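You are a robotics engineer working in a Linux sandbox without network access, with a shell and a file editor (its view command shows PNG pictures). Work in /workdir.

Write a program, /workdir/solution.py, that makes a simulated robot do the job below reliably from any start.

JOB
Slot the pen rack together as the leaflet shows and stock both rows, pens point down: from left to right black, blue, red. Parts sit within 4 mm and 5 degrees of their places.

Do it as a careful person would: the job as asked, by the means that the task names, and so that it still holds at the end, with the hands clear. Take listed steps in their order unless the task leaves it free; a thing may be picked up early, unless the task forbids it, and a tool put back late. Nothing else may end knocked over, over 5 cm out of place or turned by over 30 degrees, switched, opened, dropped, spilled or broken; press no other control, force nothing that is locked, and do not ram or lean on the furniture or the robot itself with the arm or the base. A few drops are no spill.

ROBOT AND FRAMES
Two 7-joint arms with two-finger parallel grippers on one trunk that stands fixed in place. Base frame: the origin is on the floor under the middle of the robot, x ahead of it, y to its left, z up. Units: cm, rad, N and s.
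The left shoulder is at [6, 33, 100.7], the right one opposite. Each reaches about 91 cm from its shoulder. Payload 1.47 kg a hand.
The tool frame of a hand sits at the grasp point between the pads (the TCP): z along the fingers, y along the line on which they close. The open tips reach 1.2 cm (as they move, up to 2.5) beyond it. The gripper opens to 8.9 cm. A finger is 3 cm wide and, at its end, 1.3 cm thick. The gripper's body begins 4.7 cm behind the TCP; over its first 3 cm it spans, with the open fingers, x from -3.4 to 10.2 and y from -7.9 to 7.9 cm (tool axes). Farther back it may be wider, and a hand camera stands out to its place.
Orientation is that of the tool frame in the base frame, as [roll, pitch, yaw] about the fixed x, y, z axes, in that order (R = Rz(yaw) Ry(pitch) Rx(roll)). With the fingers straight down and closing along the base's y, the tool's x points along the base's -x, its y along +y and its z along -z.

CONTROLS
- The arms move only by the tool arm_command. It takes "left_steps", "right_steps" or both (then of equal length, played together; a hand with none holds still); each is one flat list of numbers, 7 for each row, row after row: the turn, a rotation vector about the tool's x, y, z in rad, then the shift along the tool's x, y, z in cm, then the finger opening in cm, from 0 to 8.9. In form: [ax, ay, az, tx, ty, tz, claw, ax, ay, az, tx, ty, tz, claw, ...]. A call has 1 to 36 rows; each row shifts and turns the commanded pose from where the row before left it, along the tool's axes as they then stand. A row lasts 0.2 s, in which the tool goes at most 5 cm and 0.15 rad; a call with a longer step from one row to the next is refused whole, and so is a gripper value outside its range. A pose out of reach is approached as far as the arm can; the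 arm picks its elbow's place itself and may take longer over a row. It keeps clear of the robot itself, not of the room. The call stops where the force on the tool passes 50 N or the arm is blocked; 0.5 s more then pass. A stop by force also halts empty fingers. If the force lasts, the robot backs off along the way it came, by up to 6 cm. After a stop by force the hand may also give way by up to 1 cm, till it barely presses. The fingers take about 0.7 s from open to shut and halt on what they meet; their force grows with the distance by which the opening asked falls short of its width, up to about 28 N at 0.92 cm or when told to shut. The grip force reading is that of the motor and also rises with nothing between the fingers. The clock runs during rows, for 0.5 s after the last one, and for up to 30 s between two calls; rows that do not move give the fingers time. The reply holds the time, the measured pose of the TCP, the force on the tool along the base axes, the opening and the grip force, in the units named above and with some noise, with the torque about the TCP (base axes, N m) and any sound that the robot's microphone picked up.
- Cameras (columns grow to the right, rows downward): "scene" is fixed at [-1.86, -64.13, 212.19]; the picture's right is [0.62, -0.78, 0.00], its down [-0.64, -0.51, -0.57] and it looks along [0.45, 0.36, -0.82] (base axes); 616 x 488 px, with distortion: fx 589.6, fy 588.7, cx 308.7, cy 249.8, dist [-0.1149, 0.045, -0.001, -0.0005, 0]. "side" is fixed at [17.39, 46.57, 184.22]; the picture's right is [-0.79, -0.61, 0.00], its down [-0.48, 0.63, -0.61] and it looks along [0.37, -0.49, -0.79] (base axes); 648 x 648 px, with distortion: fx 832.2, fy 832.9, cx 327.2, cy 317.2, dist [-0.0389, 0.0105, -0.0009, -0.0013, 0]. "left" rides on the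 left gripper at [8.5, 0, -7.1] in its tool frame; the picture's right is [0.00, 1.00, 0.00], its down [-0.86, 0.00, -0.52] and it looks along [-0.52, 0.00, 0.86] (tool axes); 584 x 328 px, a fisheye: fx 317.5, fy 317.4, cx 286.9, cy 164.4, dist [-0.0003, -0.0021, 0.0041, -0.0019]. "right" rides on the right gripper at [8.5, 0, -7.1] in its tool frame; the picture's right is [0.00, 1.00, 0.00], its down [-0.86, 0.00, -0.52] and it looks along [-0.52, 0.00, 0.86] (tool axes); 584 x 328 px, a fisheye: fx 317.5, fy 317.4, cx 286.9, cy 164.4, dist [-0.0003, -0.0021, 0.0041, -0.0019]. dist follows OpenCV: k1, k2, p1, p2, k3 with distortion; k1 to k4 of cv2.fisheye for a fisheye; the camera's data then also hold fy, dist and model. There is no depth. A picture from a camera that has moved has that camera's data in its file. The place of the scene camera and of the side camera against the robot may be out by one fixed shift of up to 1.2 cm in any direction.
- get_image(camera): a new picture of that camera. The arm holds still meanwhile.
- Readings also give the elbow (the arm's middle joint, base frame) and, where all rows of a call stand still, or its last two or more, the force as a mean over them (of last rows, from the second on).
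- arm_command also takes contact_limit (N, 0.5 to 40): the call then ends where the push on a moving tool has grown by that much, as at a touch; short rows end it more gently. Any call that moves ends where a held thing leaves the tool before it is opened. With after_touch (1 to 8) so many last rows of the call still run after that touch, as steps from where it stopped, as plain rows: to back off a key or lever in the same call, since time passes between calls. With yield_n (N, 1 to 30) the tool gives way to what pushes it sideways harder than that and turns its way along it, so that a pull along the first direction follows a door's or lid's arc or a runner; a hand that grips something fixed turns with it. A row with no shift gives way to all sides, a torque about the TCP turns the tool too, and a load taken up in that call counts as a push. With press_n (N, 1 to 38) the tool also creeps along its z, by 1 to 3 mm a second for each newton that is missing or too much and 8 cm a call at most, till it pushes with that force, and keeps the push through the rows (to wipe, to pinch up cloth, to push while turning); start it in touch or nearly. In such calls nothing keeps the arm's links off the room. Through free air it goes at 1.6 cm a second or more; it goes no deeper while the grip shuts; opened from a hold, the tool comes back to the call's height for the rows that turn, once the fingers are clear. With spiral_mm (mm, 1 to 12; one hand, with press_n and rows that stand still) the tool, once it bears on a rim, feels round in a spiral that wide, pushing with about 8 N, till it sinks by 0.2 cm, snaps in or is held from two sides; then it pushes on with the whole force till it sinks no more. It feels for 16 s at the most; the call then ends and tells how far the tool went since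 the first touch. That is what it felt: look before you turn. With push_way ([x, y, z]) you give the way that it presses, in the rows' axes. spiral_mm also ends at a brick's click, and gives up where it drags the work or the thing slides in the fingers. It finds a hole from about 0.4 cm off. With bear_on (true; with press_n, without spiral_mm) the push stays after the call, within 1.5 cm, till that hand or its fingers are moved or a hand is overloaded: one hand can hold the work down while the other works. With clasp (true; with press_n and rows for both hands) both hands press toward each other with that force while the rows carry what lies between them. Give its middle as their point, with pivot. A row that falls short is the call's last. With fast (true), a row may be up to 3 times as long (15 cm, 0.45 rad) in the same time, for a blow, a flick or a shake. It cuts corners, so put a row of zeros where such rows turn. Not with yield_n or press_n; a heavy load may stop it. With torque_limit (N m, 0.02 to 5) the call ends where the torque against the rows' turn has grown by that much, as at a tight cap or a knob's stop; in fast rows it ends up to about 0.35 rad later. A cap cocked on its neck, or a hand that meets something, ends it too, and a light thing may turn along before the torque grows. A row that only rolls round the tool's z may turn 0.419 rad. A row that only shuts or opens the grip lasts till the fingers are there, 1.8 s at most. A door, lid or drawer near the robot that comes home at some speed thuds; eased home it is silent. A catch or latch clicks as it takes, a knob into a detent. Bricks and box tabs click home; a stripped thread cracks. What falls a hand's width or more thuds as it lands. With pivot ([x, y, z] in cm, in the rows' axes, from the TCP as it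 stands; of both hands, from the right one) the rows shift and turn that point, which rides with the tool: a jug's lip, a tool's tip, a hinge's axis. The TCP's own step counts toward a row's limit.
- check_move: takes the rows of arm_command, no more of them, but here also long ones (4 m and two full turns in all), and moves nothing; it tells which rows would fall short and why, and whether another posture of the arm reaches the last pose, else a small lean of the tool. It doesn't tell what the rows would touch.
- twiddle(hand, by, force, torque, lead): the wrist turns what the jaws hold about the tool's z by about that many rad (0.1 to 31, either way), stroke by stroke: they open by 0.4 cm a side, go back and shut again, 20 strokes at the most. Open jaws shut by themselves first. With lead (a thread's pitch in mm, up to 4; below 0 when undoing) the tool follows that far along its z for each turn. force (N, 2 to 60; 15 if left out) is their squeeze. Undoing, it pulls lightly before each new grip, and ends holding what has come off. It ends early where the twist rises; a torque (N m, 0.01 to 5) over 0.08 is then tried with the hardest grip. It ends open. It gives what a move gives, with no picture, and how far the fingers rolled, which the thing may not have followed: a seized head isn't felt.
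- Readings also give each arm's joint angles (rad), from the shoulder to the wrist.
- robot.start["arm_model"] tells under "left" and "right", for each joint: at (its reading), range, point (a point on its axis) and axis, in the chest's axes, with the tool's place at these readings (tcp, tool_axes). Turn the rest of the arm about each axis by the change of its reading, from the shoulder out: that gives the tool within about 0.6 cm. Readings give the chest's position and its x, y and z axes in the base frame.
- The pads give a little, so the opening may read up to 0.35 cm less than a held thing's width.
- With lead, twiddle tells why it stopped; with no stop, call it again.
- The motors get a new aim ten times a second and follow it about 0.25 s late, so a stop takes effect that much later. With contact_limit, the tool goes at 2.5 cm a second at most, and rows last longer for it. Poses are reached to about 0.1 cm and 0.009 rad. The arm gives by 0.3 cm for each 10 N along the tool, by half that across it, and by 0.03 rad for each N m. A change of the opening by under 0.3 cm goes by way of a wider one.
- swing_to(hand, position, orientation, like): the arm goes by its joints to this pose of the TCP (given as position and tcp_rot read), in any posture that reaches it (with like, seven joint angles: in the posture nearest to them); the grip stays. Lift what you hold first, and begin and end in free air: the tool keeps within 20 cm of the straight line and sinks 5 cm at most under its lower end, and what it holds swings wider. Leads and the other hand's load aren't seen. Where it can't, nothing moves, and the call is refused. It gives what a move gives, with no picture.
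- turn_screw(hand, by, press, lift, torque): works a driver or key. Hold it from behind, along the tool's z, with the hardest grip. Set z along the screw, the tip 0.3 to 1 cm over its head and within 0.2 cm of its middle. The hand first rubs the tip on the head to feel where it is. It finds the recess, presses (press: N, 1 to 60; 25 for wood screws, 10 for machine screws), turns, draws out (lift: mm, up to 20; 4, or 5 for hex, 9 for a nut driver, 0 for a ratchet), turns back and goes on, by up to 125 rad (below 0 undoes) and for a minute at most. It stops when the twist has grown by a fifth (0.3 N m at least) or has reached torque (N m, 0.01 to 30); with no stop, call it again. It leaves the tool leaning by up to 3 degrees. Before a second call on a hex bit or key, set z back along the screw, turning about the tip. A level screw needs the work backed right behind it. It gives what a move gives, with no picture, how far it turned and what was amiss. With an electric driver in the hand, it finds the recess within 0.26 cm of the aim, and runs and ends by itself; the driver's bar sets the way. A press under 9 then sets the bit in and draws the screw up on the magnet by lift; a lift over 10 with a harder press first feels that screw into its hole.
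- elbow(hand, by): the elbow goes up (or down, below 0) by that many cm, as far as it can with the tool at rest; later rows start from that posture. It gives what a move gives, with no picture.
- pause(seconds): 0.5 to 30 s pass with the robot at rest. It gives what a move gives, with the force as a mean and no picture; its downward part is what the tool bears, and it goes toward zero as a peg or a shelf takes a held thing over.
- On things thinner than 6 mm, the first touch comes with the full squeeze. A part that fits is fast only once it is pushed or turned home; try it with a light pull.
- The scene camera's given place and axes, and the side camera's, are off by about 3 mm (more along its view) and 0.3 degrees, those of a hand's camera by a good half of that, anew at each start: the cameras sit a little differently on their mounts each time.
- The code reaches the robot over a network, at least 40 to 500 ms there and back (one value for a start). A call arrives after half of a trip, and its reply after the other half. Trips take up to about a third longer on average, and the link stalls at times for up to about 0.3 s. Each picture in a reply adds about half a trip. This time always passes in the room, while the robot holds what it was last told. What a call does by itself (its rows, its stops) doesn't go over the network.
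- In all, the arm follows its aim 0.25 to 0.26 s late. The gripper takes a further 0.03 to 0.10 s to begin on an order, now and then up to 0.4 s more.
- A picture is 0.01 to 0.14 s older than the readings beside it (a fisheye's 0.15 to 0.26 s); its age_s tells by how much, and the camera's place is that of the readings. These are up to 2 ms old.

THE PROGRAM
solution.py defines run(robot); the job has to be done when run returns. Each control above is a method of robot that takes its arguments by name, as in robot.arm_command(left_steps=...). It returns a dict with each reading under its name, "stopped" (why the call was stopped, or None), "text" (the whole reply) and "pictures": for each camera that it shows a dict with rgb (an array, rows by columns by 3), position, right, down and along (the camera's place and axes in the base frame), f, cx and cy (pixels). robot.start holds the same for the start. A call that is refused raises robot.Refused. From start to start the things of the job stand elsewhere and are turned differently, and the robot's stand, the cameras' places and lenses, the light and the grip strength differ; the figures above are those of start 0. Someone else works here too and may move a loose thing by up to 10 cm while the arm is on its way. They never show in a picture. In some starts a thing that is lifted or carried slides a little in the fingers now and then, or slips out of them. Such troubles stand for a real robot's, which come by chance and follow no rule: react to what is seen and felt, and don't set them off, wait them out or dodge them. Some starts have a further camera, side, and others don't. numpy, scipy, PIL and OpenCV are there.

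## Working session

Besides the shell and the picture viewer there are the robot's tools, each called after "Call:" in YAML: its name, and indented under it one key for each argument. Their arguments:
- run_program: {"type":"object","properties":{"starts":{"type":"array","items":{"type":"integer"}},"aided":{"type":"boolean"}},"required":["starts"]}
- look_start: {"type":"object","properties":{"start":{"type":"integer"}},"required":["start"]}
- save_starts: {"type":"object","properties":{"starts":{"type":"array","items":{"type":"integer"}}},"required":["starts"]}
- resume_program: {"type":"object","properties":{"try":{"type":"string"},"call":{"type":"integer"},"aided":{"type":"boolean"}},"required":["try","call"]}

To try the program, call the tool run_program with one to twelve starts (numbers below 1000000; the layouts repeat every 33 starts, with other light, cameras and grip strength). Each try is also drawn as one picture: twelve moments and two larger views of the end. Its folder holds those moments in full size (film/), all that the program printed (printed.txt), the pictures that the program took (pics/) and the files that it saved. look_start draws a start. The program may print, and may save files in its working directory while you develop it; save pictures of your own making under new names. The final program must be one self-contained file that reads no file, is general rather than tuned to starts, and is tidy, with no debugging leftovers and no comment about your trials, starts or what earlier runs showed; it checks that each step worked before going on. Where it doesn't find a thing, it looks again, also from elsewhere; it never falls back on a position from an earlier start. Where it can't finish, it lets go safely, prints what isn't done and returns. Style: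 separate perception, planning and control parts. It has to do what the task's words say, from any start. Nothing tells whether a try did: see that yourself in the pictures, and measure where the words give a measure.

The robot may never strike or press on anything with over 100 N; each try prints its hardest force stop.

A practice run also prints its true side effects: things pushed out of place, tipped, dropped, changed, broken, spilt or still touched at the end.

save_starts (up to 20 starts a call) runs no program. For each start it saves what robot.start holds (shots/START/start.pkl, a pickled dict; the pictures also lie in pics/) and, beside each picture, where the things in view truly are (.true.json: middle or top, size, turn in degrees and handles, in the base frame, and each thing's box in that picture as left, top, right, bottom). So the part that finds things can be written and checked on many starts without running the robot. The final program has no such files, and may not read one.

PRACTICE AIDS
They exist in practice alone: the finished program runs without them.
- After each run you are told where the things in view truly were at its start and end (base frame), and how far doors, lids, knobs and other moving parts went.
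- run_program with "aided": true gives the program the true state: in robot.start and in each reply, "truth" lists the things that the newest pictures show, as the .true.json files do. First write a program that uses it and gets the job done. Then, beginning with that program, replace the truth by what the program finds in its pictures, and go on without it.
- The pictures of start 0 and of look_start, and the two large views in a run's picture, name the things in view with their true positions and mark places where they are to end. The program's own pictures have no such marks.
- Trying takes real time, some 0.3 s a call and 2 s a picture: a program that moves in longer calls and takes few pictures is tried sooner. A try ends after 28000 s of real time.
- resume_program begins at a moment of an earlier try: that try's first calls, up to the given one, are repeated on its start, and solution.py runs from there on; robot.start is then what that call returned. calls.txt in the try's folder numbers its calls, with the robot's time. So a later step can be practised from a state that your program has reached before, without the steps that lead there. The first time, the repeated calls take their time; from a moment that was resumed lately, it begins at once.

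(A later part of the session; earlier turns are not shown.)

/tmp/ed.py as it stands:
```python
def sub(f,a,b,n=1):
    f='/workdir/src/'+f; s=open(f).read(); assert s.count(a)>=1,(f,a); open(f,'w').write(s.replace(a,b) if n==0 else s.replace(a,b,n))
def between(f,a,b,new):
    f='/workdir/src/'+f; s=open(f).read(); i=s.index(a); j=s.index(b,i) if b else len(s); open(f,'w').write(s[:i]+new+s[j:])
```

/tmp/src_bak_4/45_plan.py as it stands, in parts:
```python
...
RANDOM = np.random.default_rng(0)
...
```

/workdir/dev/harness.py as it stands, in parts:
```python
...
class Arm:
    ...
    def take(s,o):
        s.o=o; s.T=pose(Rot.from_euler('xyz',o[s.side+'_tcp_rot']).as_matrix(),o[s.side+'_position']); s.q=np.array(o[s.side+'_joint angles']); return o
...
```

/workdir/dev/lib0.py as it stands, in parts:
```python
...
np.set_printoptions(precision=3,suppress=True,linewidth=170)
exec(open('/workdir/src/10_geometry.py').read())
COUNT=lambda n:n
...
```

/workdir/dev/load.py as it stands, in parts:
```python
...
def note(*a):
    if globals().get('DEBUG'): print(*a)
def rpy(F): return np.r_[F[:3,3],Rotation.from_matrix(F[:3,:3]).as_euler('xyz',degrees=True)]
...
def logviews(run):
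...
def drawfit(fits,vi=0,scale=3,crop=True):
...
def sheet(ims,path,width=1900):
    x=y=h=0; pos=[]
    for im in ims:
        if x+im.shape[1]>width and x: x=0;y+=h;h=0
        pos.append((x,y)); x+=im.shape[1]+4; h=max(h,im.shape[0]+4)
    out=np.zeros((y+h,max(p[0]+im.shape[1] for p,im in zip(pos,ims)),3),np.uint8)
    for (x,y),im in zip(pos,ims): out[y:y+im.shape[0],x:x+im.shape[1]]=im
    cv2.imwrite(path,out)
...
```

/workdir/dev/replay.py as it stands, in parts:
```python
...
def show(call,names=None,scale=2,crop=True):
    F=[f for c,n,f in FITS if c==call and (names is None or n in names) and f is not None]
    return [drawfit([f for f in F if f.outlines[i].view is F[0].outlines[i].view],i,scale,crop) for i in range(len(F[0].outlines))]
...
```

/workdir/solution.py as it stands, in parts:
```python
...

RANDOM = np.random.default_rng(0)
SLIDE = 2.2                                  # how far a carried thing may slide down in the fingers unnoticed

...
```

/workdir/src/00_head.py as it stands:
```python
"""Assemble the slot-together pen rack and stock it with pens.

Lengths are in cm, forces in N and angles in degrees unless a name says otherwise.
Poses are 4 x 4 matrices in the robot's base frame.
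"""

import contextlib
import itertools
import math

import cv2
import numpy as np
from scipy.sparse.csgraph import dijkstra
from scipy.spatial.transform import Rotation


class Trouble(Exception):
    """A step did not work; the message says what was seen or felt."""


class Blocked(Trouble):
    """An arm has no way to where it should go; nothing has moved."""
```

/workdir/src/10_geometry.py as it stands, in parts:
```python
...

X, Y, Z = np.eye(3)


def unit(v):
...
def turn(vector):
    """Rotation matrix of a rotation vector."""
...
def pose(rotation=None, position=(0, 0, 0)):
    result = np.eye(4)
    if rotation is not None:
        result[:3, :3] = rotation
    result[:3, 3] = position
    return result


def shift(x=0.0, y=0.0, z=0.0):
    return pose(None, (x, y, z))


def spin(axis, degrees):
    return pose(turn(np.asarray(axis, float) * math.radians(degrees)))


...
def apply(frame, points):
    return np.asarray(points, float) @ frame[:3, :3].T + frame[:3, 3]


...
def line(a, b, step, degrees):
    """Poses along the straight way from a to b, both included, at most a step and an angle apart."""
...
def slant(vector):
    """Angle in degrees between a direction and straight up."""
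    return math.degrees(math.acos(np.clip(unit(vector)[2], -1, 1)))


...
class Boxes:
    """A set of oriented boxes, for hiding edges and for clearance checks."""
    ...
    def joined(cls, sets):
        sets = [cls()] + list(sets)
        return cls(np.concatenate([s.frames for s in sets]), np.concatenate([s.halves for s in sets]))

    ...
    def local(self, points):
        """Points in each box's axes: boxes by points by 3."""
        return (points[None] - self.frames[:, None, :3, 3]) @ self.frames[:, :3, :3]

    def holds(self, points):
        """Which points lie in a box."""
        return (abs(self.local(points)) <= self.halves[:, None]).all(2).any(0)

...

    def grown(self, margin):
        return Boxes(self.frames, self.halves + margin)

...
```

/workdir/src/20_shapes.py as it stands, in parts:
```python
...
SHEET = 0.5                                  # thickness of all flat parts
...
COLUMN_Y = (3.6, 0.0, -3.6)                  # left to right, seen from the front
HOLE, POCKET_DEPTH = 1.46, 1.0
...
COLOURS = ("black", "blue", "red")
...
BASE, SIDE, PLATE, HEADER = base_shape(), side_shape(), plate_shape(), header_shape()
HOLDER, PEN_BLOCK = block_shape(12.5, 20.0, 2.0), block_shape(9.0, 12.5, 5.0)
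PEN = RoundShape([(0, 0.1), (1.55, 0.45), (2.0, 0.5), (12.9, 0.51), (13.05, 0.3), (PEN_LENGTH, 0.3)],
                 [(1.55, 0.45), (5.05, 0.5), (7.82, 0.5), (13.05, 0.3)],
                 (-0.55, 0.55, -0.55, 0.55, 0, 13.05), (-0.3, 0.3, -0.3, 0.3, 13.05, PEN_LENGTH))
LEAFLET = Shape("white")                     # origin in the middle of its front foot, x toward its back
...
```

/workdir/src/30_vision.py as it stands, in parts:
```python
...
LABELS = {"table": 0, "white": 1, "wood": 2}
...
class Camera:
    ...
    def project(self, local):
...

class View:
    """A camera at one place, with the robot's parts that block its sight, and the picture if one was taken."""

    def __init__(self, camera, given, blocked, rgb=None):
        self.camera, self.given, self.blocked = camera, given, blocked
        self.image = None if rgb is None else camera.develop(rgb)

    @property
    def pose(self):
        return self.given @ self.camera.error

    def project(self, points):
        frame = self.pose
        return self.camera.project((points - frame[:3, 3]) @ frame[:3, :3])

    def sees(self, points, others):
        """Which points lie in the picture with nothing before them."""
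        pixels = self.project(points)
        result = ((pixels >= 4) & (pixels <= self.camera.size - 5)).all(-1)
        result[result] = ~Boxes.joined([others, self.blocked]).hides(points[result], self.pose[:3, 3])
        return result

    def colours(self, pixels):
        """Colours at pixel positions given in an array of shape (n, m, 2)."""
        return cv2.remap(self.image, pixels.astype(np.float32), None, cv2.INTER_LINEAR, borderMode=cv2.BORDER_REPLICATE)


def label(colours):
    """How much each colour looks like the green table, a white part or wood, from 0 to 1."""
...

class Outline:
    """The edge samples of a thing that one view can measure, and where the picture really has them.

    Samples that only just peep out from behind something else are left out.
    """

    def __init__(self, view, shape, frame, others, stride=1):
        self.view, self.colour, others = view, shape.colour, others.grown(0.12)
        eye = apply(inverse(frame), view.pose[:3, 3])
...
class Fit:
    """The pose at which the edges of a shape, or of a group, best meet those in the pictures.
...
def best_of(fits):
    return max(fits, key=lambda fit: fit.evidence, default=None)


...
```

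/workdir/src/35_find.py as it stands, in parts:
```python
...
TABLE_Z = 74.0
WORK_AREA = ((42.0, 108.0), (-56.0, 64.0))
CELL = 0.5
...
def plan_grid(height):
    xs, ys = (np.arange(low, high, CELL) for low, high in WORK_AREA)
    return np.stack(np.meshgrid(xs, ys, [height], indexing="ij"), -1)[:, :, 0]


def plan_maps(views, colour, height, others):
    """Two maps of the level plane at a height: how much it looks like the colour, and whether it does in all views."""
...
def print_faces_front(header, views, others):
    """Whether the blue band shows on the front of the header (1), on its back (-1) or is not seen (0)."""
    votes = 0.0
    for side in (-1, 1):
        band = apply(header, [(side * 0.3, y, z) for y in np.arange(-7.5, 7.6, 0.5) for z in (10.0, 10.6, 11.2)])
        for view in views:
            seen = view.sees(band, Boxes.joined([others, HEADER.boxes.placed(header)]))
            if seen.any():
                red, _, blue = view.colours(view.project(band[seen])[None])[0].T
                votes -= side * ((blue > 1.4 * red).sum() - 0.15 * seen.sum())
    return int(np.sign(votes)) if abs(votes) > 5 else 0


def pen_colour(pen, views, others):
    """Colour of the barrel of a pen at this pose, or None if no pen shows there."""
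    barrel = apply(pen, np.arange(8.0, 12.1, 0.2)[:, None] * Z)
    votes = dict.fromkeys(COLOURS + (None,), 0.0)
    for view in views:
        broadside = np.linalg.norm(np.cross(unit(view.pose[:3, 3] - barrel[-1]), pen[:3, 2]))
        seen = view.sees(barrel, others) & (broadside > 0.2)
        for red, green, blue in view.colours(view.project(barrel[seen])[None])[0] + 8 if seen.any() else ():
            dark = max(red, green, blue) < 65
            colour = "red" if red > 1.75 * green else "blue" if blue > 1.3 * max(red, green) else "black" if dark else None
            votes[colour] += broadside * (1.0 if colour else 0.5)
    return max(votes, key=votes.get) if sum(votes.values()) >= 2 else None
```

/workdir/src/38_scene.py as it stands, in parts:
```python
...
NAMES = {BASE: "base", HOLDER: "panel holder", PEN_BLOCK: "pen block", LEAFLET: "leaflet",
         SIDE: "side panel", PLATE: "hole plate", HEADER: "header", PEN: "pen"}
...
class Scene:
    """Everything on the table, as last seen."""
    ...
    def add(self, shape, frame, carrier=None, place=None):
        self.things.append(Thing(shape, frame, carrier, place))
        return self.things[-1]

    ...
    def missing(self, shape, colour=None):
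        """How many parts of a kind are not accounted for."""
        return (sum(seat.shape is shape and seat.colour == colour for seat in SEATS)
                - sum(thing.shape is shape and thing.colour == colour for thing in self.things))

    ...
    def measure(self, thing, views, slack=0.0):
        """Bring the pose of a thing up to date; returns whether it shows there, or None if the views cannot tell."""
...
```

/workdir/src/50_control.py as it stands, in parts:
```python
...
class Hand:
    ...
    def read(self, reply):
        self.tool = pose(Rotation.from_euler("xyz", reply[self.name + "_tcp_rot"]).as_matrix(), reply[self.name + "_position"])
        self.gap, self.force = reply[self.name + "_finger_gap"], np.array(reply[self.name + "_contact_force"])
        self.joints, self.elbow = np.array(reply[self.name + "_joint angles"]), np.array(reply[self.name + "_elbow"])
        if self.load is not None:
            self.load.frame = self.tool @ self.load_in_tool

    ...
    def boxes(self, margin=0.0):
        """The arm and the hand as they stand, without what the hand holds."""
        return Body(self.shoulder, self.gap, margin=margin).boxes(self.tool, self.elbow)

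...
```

View /workdir/v/a.png

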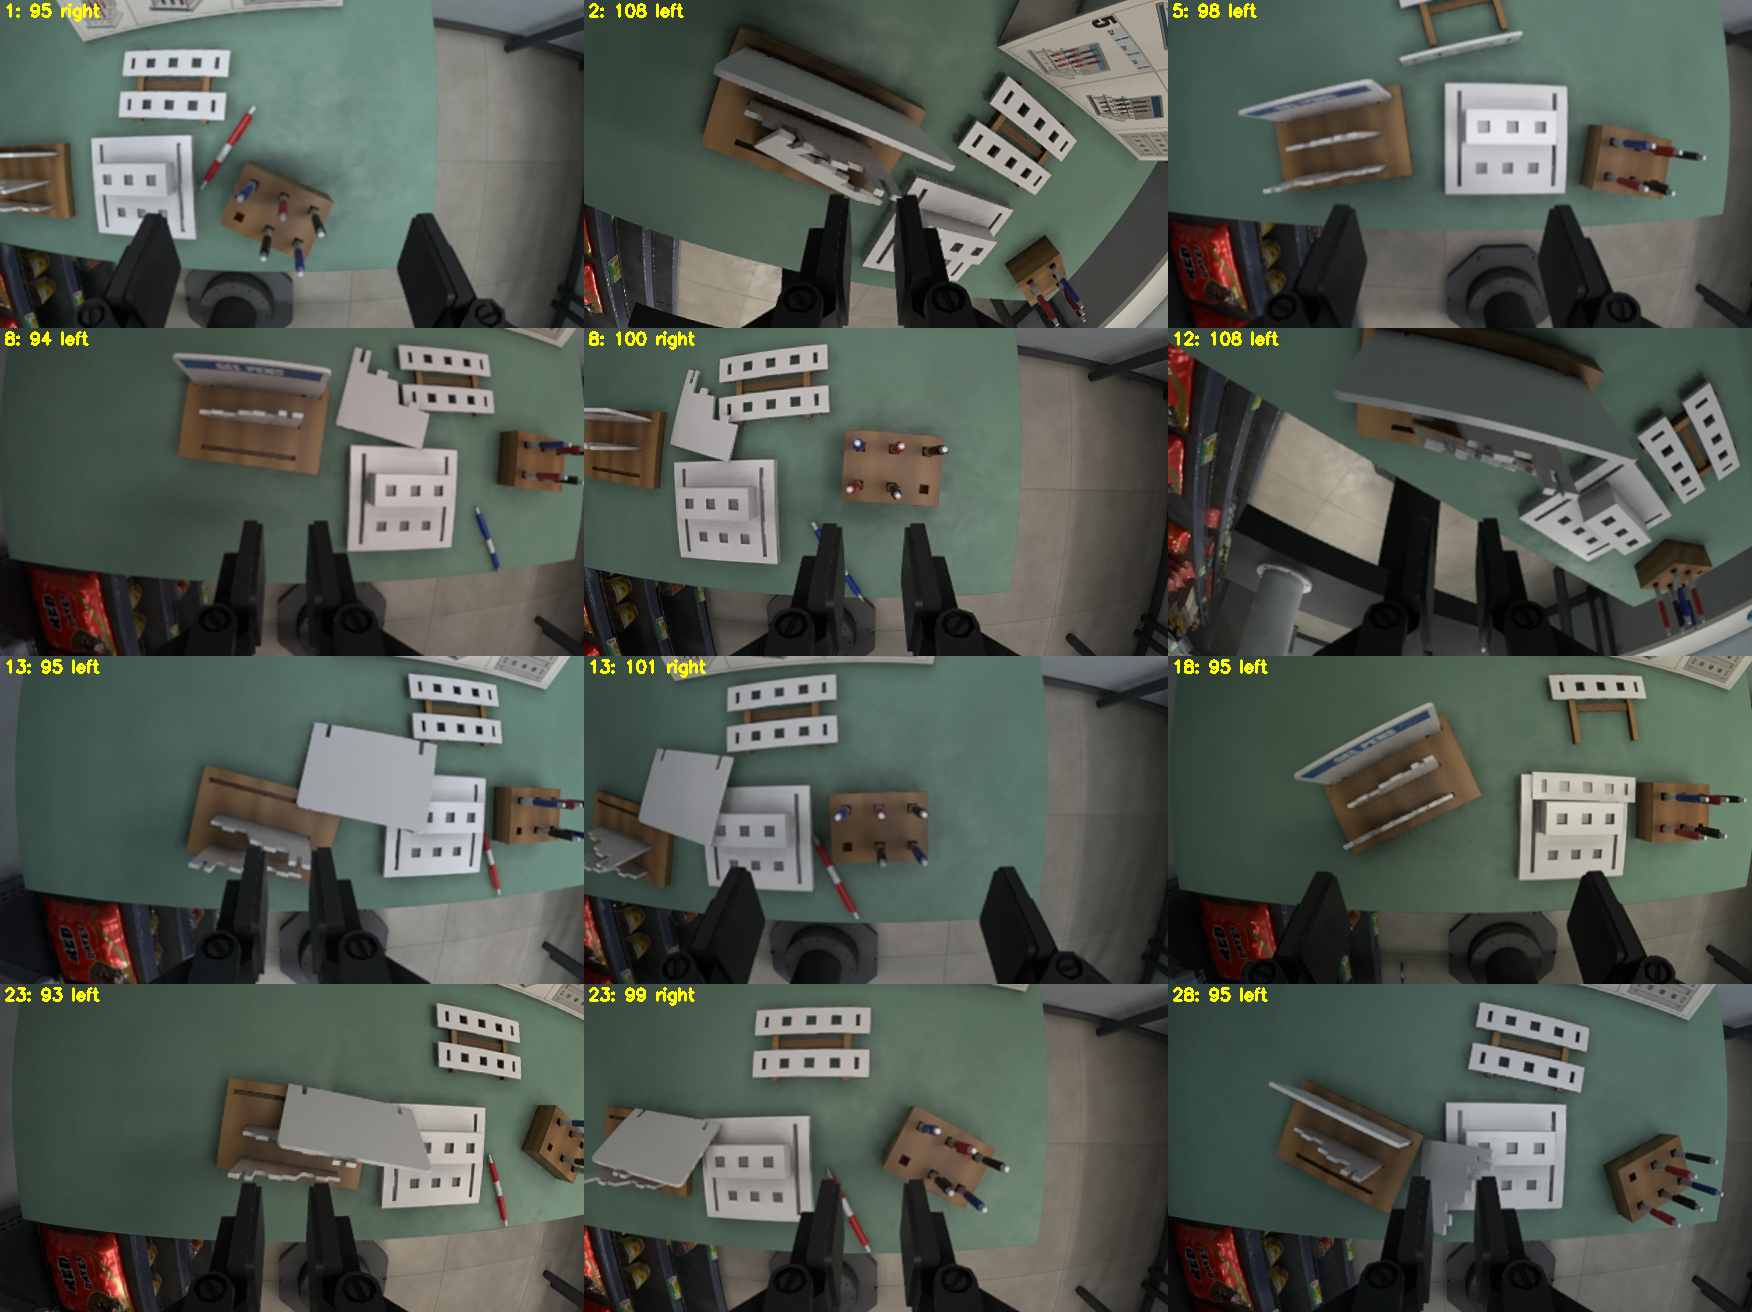

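```bash
cd /workdir && cat > src/36_strays.py <<'EOF'
# ======================================================================
# Perception: finding a part that has fallen, in whatever attitude
# ======================================================================

SEARCH_HEIGHT = 20.0
ASTRAY = np.array([0.3, 0.3, 0.3, 0.04, 0.04, 0.04])


def table_map(views, others):
    """Which cells of the plan grid lie on the table top."""
    green = cv2.morphologyEx((plan_maps(views, "table", TABLE_Z, others)[1] > 0.5).astype(np.uint8), cv2.MORPH_OPEN, np.ones((5, 5)))
    return cv2.fillConvexPoly(0 * green, cv2.convexHull(cv2.findNonZero(green)), 1) > 0 if green.any() else green > 0


def cells_of(points):
    return np.rint((points - [WORK_AREA[0][0], WORK_AREA[1][0], TABLE_Z + CELL / 2]) / CELL).astype(int)


def look_up(array, points):
    """Values of a plan map or of a volume at points; outside it, those of its border."""
    return np.take(array, np.ravel_multi_index(np.moveaxis(cells_of(points), -1, 0)[:array.ndim], array.shape, mode="clip"))


def widen(mask, pixels):
    return cv2.dilate(mask.astype(np.float32), cv2.getStructuringElement(cv2.MORPH_ELLIPSE, (2 * pixels + 1,) * 2))


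def marks_of(shape, colour):
    """Points of a part by what shows there: a colour or an edge."""
    if shape is PEN:
        return {colour: np.outer(np.r_[1.9:4.9:0.4, 8.2:12.9:0.4], Z), "white": np.outer([0.9, 5.5, 6.0, 6.5, 7.0, 7.4, 13.6], Z)}
    inner = apply(shape.boxes.frames[0], RANDOM.uniform(-13, 13, (6000, 3)) * (shape.boxes.halves[0] > SHEET))
    inner = inner[shape.boxes.holds(inner) & (np.linalg.norm(inner[:, None] - shape.points, axis=2).min(1) > 0.5)]
    if shape is PLATE:
        inner = inner[(abs(inner[:, 0]) > HOLE / 2) | (abs(inner[:, 1:2] - COLUMN_Y).min(1) > HOLE / 2)]
    return {"white": inner[:50], "edge": RANDOM.permutation(shape.points)[:70]}


def news_in(view, things, table, kinds):
    """How far off the known things are in each pixel, and for each kind of mark an image that is
    1 where it shows unexplained, near 0 where it may belong to something else and -1 where it does not show."""
    eye, rays = view.pose[:3, 3], view.camera.rays() @ view.pose[:3, :3].T
    depth = (TABLE_Z - eye[2]) / np.minimum(rays[..., 2], -1e-3)
    strange = ~look_up(table, eye + depth[..., None] * rays)
    explained = {kind: strange.copy() for kind in kinds}
    for thing in [None] + things:
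        distance = (view.blocked if thing is None else thing.boxes.grown(0.1)).distances(eye, rays)
        for kind in kinds:
            own = thing is None or thing.shape is LEAFLET or kind in (thing.colour, *SHOWS.get(thing.shape, ["white"]))
            explained[kind][distance < depth] = own
        depth = np.minimum(depth, distance)
    images = {}
    for kind in kinds:
        if kind == "edge":
            edges = cv2.Canny(np.clip(view.image, 0, 255).astype(np.uint8), 25, 50) * (widen(tinted(view.image, "white"), 2) > 0.5)
            edges[widen(explained[kind], 3) > 0] = 0
            for thing in things:
                outline = Outline(view, thing.shape, thing.frame, Boxes.joined(other.boxes for other in things if other is not thing))
                for pixel, along in zip(outline.pixels, 4 * outline.tangent):
                    cv2.line(edges, np.rint(pixel - along).astype(int), np.rint(pixel + along).astype(int), 0, 4)
            images[kind] = np.exp(-0.5 * (cv2.distanceTransform((edges == 0).astype(np.uint8), cv2.DIST_L2, 3) / 3.0) ** 2)
        else:
            images[kind] = widen(tinted(view.image, kind), 1) * (2 - 0.85 * widen(explained[kind], 2)) - 1
    return depth, images


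def clue_volumes(views, things, table, kinds):
    """For each kind of mark and each cell over the table, how much the views speak for such a mark there."""
    grid = np.stack([plan_grid(TABLE_Z + height) for height in np.arange(CELL / 2, SEARCH_HEIGHT, CELL)], 2).astype(np.float32)
    totals, count = {kind: np.zeros(grid.shape[:3], np.float32) for kind in kinds}, 1.0
    for view in views:
        depth, images = news_in(view, things, table, kinds)
        pixels = np.rint(view.project(grid)).astype(int)
        index = np.ravel_multi_index((pixels[..., 1], pixels[..., 0]), depth.shape, mode="clip")
        seen = ((pixels >= 0) & (pixels < view.camera.size)).all(-1)
        seen &= np.linalg.norm(grid - view.pose[:3, 3], axis=-1) < np.take(depth, index) + 0.2
        count = count + seen
        for kind in kinds:
            totals[kind] += seen * np.take(images[kind], index)
    return grid, {kind: np.pad((total / count)[1:-1, 1:-1, :-1], ((1, 1), (1, 1), (0, 1)), constant_values=-1)
                  for kind, total in totals.items()}


def likely_poses(marks, grid, volumes, count):
    """Poses at which a part's marks meet the clues: many random ones are shaken and thinned out in turn."""
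    middle, weights = np.vstack(list(marks.values())).mean(0), sum(np.maximum(volume - 0.25, 0) ** 3 for volume in volumes.values())
    if not weights.any():
        return []
    soft = {kind: gaussian_filter(maximum_filter(volume, 2), 1.0) for kind, volume in volumes.items()}

    def scores(rotations, places, clues):
        points = {kind: (own - middle) @ rotations.as_matrix().transpose(0, 2, 1) + places[:, None] for kind, own in marks.items()}
        return sum(np.where(at[..., 2] > TABLE_Z - 0.3, look_up(clues[kind], at), -1).mean(1) for kind, at in points.items())

    size, anchors = 30000, np.vstack(list(marks.values()))
    rotations = Rotation.from_quat(RANDOM.normal(size=(size, 4)))
    places = (grid.reshape(-1, 3)[RANDOM.choice(weights.size, size, p=weights.ravel() / weights.sum(dtype=float))]
              - rotations.apply(RANDOM.choice(anchors, size) - middle))
    for keep, stride, clues in ((4000, 1.5, soft), (1500, 1.0, soft), (600, 0.6, soft), (250, 0.4, volumes), (100, 0.2, volumes)):
        merit = scores(rotations, places, clues)
        best = np.argsort(-merit)[:keep]
        rotations, places, merit = rotations[best], places[best], merit[best]
        for _ in range(12 + 6000 // keep):
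            steps = stride * RANDOM.normal(size=(keep, 6)) * (RANDOM.random((keep, 6)) < 0.5)
            turned, shifted = rotations * Rotation.from_rotvec(steps[:, 3:] / 6), places + rotations.apply(steps[:, :3])
            trial = scores(turned, shifted, clues)
            better = trial > merit
            rotations = Rotation.from_quat(np.where(better[:, None], turned.as_quat(), rotations.as_quat()))
            places[better], merit[better] = shifted[better], trial[better]
    poses = []
    for index in np.argsort(-merit):
        frame = pose(rotations[index].as_matrix(), places[index]) @ shift(*-middle)
        if all(np.linalg.norm(apply(frame, anchors) - apply(other, anchors), axis=1).max() > 1.2 for other in poses):
            poses.append(frame)
            note('   likely', rpy(frame), round(merit[index], 2)) if len(poses) <= 3 else None
    return poses[:count]


def find_stray(shape, colour, views, things, table):
    """The best fit of a part anywhere over the table, among the things that are known."""
    marks, others = marks_of(shape, colour), Boxes.joined(thing.boxes for thing in things)
    guesses = likely_poses(marks, *clue_volumes(views, things, table, list(marks)), 8)
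    if shape is PEN:                         # it looks much the same when turned about its white band
        guesses = guesses[:4] + [guess @ shift(0, 0, 12.87) @ spin(X, 180) for guess in guesses[:4]]
    middle = shift(*np.vstack(list(marks.values())).mean(0))
    return best_of(Fit(shape, guess, views, 2 * ASTRAY, others, guess @ middle, reaches=(8, 4, 2.5, 2)) for guess in guesses)


EOF
cat > /tmp/e2.py <<'EOF'
exec(open('/tmp/ed.py').read())
sub('00_head.py',"from scipy.sparse","from scipy.ndimage import gaussian_filter, maximum_filter\nfrom scipy.sparse")
sub('45_plan.py',"RANDOM = np.random.default_rng(0)\n","")
sub('10_geometry.py',"X, Y, Z = np.eye(3)\n","X, Y, Z = np.eye(3)\nRANDOM = np.random.default_rng(0)\n")
sub('10_geometry.py','''    def grown(self''','''    def distances(self, eye, rays):
        """How far each ray from the eye goes before it meets a box; boxes around the eye do not count."""
        result = np.full(rays.shape[:-1], np.inf)
        for frame, half, start in zip(self.frames, self.halves, self.local(eye[None])[:, 0]):
            near = rays @ (frame[:3, 3] - eye) > math.sqrt(start @ start - half @ half) if start @ start > half @ half else result > 0
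            way = rays[near] @ frame[:3, :3] + 1e-12
            enter, leave = ((-half * np.sign(way) - start) / way).max(1), ((half * np.sign(way) - start) / way).min(1)
            result[near] = np.minimum(result[near], np.where((enter < leave) & (enter > 0), enter, np.inf))
        return result

    def grown(self''')
sub('30_vision.py','''

class View:''','''
    def rays(self):
        """The direction in which each pixel looks."""
        pixels = np.stack(np.meshgrid(*map(np.arange, self.size)), -1)
        spread = (pixels - self.centre) / self.focal
        for _ in range(3):
            angle = np.linalg.norm(spread, axis=2, keepdims=True)
            rays = np.dstack([spread * np.sinc(angle / math.pi), np.cos(angle)])
            spread += (pixels - self.project(rays)) / self.focal
        return rays


class View:''')
sub('30_vision.py','''class Outline:''','''def tinted(colours, name):
    """Which colours pass for white or for one of the pens' colours."""
    if name == "white":
        return label(colours)[..., LABELS["white"]]
    red, green, blue = np.moveaxis(colours + 8, -1, 0)
    reddish, bluish = red > 1.75 * green, blue > 1.3 * np.maximum(red, green)
    return {"red": reddish, "blue": bluish & ~reddish, "black": (colours.max(-1) < 57) & ~reddish & ~bluish}[name]


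class Outline:''')
between('35_find.py','''        for red, green, blue in view.colours(view.project(barrel''','''    return max(votes''','''        if seen.any():
            counts = [tinted(view.colours(view.project(barrel[seen])[None]), colour).sum() for colour in COLOURS]
            votes += broadside * np.array(counts + [(seen.sum() - sum(counts)) / 2])
''')
sub('35_find.py',"    votes = dict.fromkeys(COLOURS + (None,), 0.0)\n","    votes = np.zeros(len(COLOURS) + 1)\n")
sub('35_find.py',"    return max(votes, key=votes.get) if sum(votes.values()) >= 2 else None","    return (*COLOURS, None)[votes.argmax()] if votes.sum() >= 2 else None")
sub('36_strays.py',"ASTRAY = np.array([0.3, 0.3, 0.3, 0.04, 0.04, 0.04])\n","ASTRAY = np.array([0.3, 0.3, 0.3, 0.04, 0.04, 0.04])\nSHOWS = {HEADER: [\"white\", \"blue\"], HOLDER: [\"black\"], PEN_BLOCK: [\"black\"]}      # the other things show only white\n")
EOF
python3 /tmp/e2.py; cat > dev/s1.py <<'EOF'
"""s1.py START..: stray search on run 022"""
exec(open('/workdir/dev/load.py').read())
SHP={v:k for k,v in NAMES.items()}
def load(s,run='022'):
    views,cams,l=logviews(f'{run}_start{s}'); T,E=pickle.load(open(f'/workdir/runs/{run}_start{s}/scene.pkl','rb'))
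    cams['left'].error,cams['right'].error=E; S=Scene()
    for nm,F,col,car,pl in T:
        t=S.add(SHP[nm],F,car and S.stands[SHP[car]],pl); t.colour=col
        if SHP[nm] in(BASE,HOLDER,PEN_BLOCK): S.stands[SHP[nm]]=t
    p=[i for i,(n,k,o) in enumerate(l) if n=='pause'][-1]
    return S,[v for v in views if v.call>p]
def draw(fit,views):
    ims=[]
    for i in np.argsort(-fit.counts)[:3]:
        im=drawfit([fit],i,2); k=230/max(im.shape[:2]); ims.append(cv2.resize(im,None,fx=k,fy=k,interpolation=cv2.INTER_AREA))
    return ims
def one(s):
    S,views=load(s); views=views[:NV]; out=''; ims=[]
    for th in S.things:
        if th.carrier: S.measure(th,views)
    table=table_map(views[:4],S.boxes())
    for shape,col in [(SIDE,None),(PLATE,None),(HEADER,None)]+[(PEN,c) for c in COLOURS]:
        if S.missing(shape,col):
            t=time.process_time(); fit=find_stray(shape,col,views,S.things,table)
            if fit is None: out+=f'{s} {NAMES[shape]} {col} none\n'; continue
            c=apply(fit.frame,{SIDE:(0,0,6.2),PLATE:(0,0,0),HEADER:(0,0,6.25),PEN:(0,0,7.1)}[shape])
            tr=min((x for v in views for x in v.truth if NAMES[shape] in x['name'] and 'pen r' not in x['name'] and 'block' not in x['name']),key=lambda x:np.linalg.norm(x['centre']-c))
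            out+=f'{s} {NAMES[shape]} {col} {c} slant {slant(fit.frame[:3,2]):.0f} true {tr["centre"]} {tr.get("tilt")} sup {fit.support:.2f} n {fit.counts.sum()} cpu {time.process_time()-t:.0f}\n'
            ims+=draw(fit,views)
            if fit.support>.5: S.add(shape,fit.frame).colour=col
    return out,ims
NV=12
if __name__=='__main__':
    import multiprocessing as mp
    a=sys.argv[1:]
    if a and a[0][0]=='v': NV=int(a.pop(0)[1:])
    if a and a[0]=='d': DEBUG=a.pop(0)
    ims=[]
    with mp.get_context('fork').Pool(2) as P:
        for o,i in P.imap(one,[int(x) for x in a] or [1,2,5,8,12,13,18,19,23,28]): print(o,end='',flush=True); ims+=i
    sheet(ims,'/workdir/v/a.png')
EOF
OMP_NUM_THREADS=1 timeout 550 python3 dev/s1.py
```

```text
1 pen red [ 66.53 -11.24  74.51] slant 90 true [66.5, -11.4, 74.5] 90 sup 0.68 n 869 cpu 10
2 side panel None [68.39 21.44 81.3 ] slant 34 true [68.4, 21.4, 81.2] 34 sup 0.89 n 973 cpu 12
2 pen blue [102.38  22.61  91.91] slant 93 true [62.3, -21.1, 81.7] 0 sup 0.00 n 34 cpu 9
5 hole plate None [78.51 18.37 76.03] slant 89 true [78.5, 18.3, 75.9] 90 sup 0.83 n 1354 cpu 12
5 pen blue [104.05  -9.99  80.95] slant 129 true [65.9, -2.3, 81.7] 0 sup 0.00 n 27 cpu 10
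8 side panel None [75.92  4.69 75.48] slant 90 true [75.9, 4.7, 75.4] 90 sup 0.92 n 1224 cpu 12
8 pen blue [ 53.39 -15.33  74.5 ] slant 90 true [53.4, -15.2, 74.5] 90 sup 0.63 n 1027 cpu 10
12 side panel None [61.44 28.12 81.35] slant 33 true [61.4, 28.1, 81.3] 33 sup 0.89 n 1094 cpu 14
12 pen black [97.81 35.72 90.88] slant 93 true [63.9, -13.2, 81.7] 0 sup 0.41 n 111 cpu 10
13 header None [68.15  8.7  77.63] slant 78 true [68.1, 8.7, 77.6] 78 sup 0.91 n 1463 cpu 14
13 pen red [ 55.11 -14.76  74.62] slant 90 true [54.9, -14.7, 74.5] 90 sup 0.68 n 734 cpu 12
18 hole plate None [102.93  32.44  87.22] slant 44 true [82.5, -2.5, 75.4] 0 sup 0.17 n 309 cpu 14
18 pen blue [100.42   5.33  83.91] slant 142 true [65.8, -11.3, 81.7] 0 sup 0.01 n 66 cpu 11
19 side panel None [103.07  41.47  86.22] slant 113 true [67.0, 18.3, 80.8] 0 sup 0.61 n 216 cpu 14
19 pen black [100.81  15.81  76.16] slant 83 true [67.7, -18.2, 81.7] 0 sup 0.38 n 109 cpu 10
23 header None [65.53 11.04 81.25] slant 35 true [65.6, 11.0, 81.2] 35 sup 0.90 n 1264 cpu 15
23 pen red [ 54.66 -16.54  74.52] slant 91 true [54.7, -16.6, 74.5] 90 sup 0.68 n 1017 cpu 14
28 side panel None [56.7  19.67 78.48] slant 47 true [56.7, 19.7, 78.4] 47 sup 0.80 n 1158 cpu 16
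28 pen blue [104.   -22.95  86.67] slant 135 true [61.9, -14.2, 81.7] 0 sup 0.12 n 12 cpu 11
```

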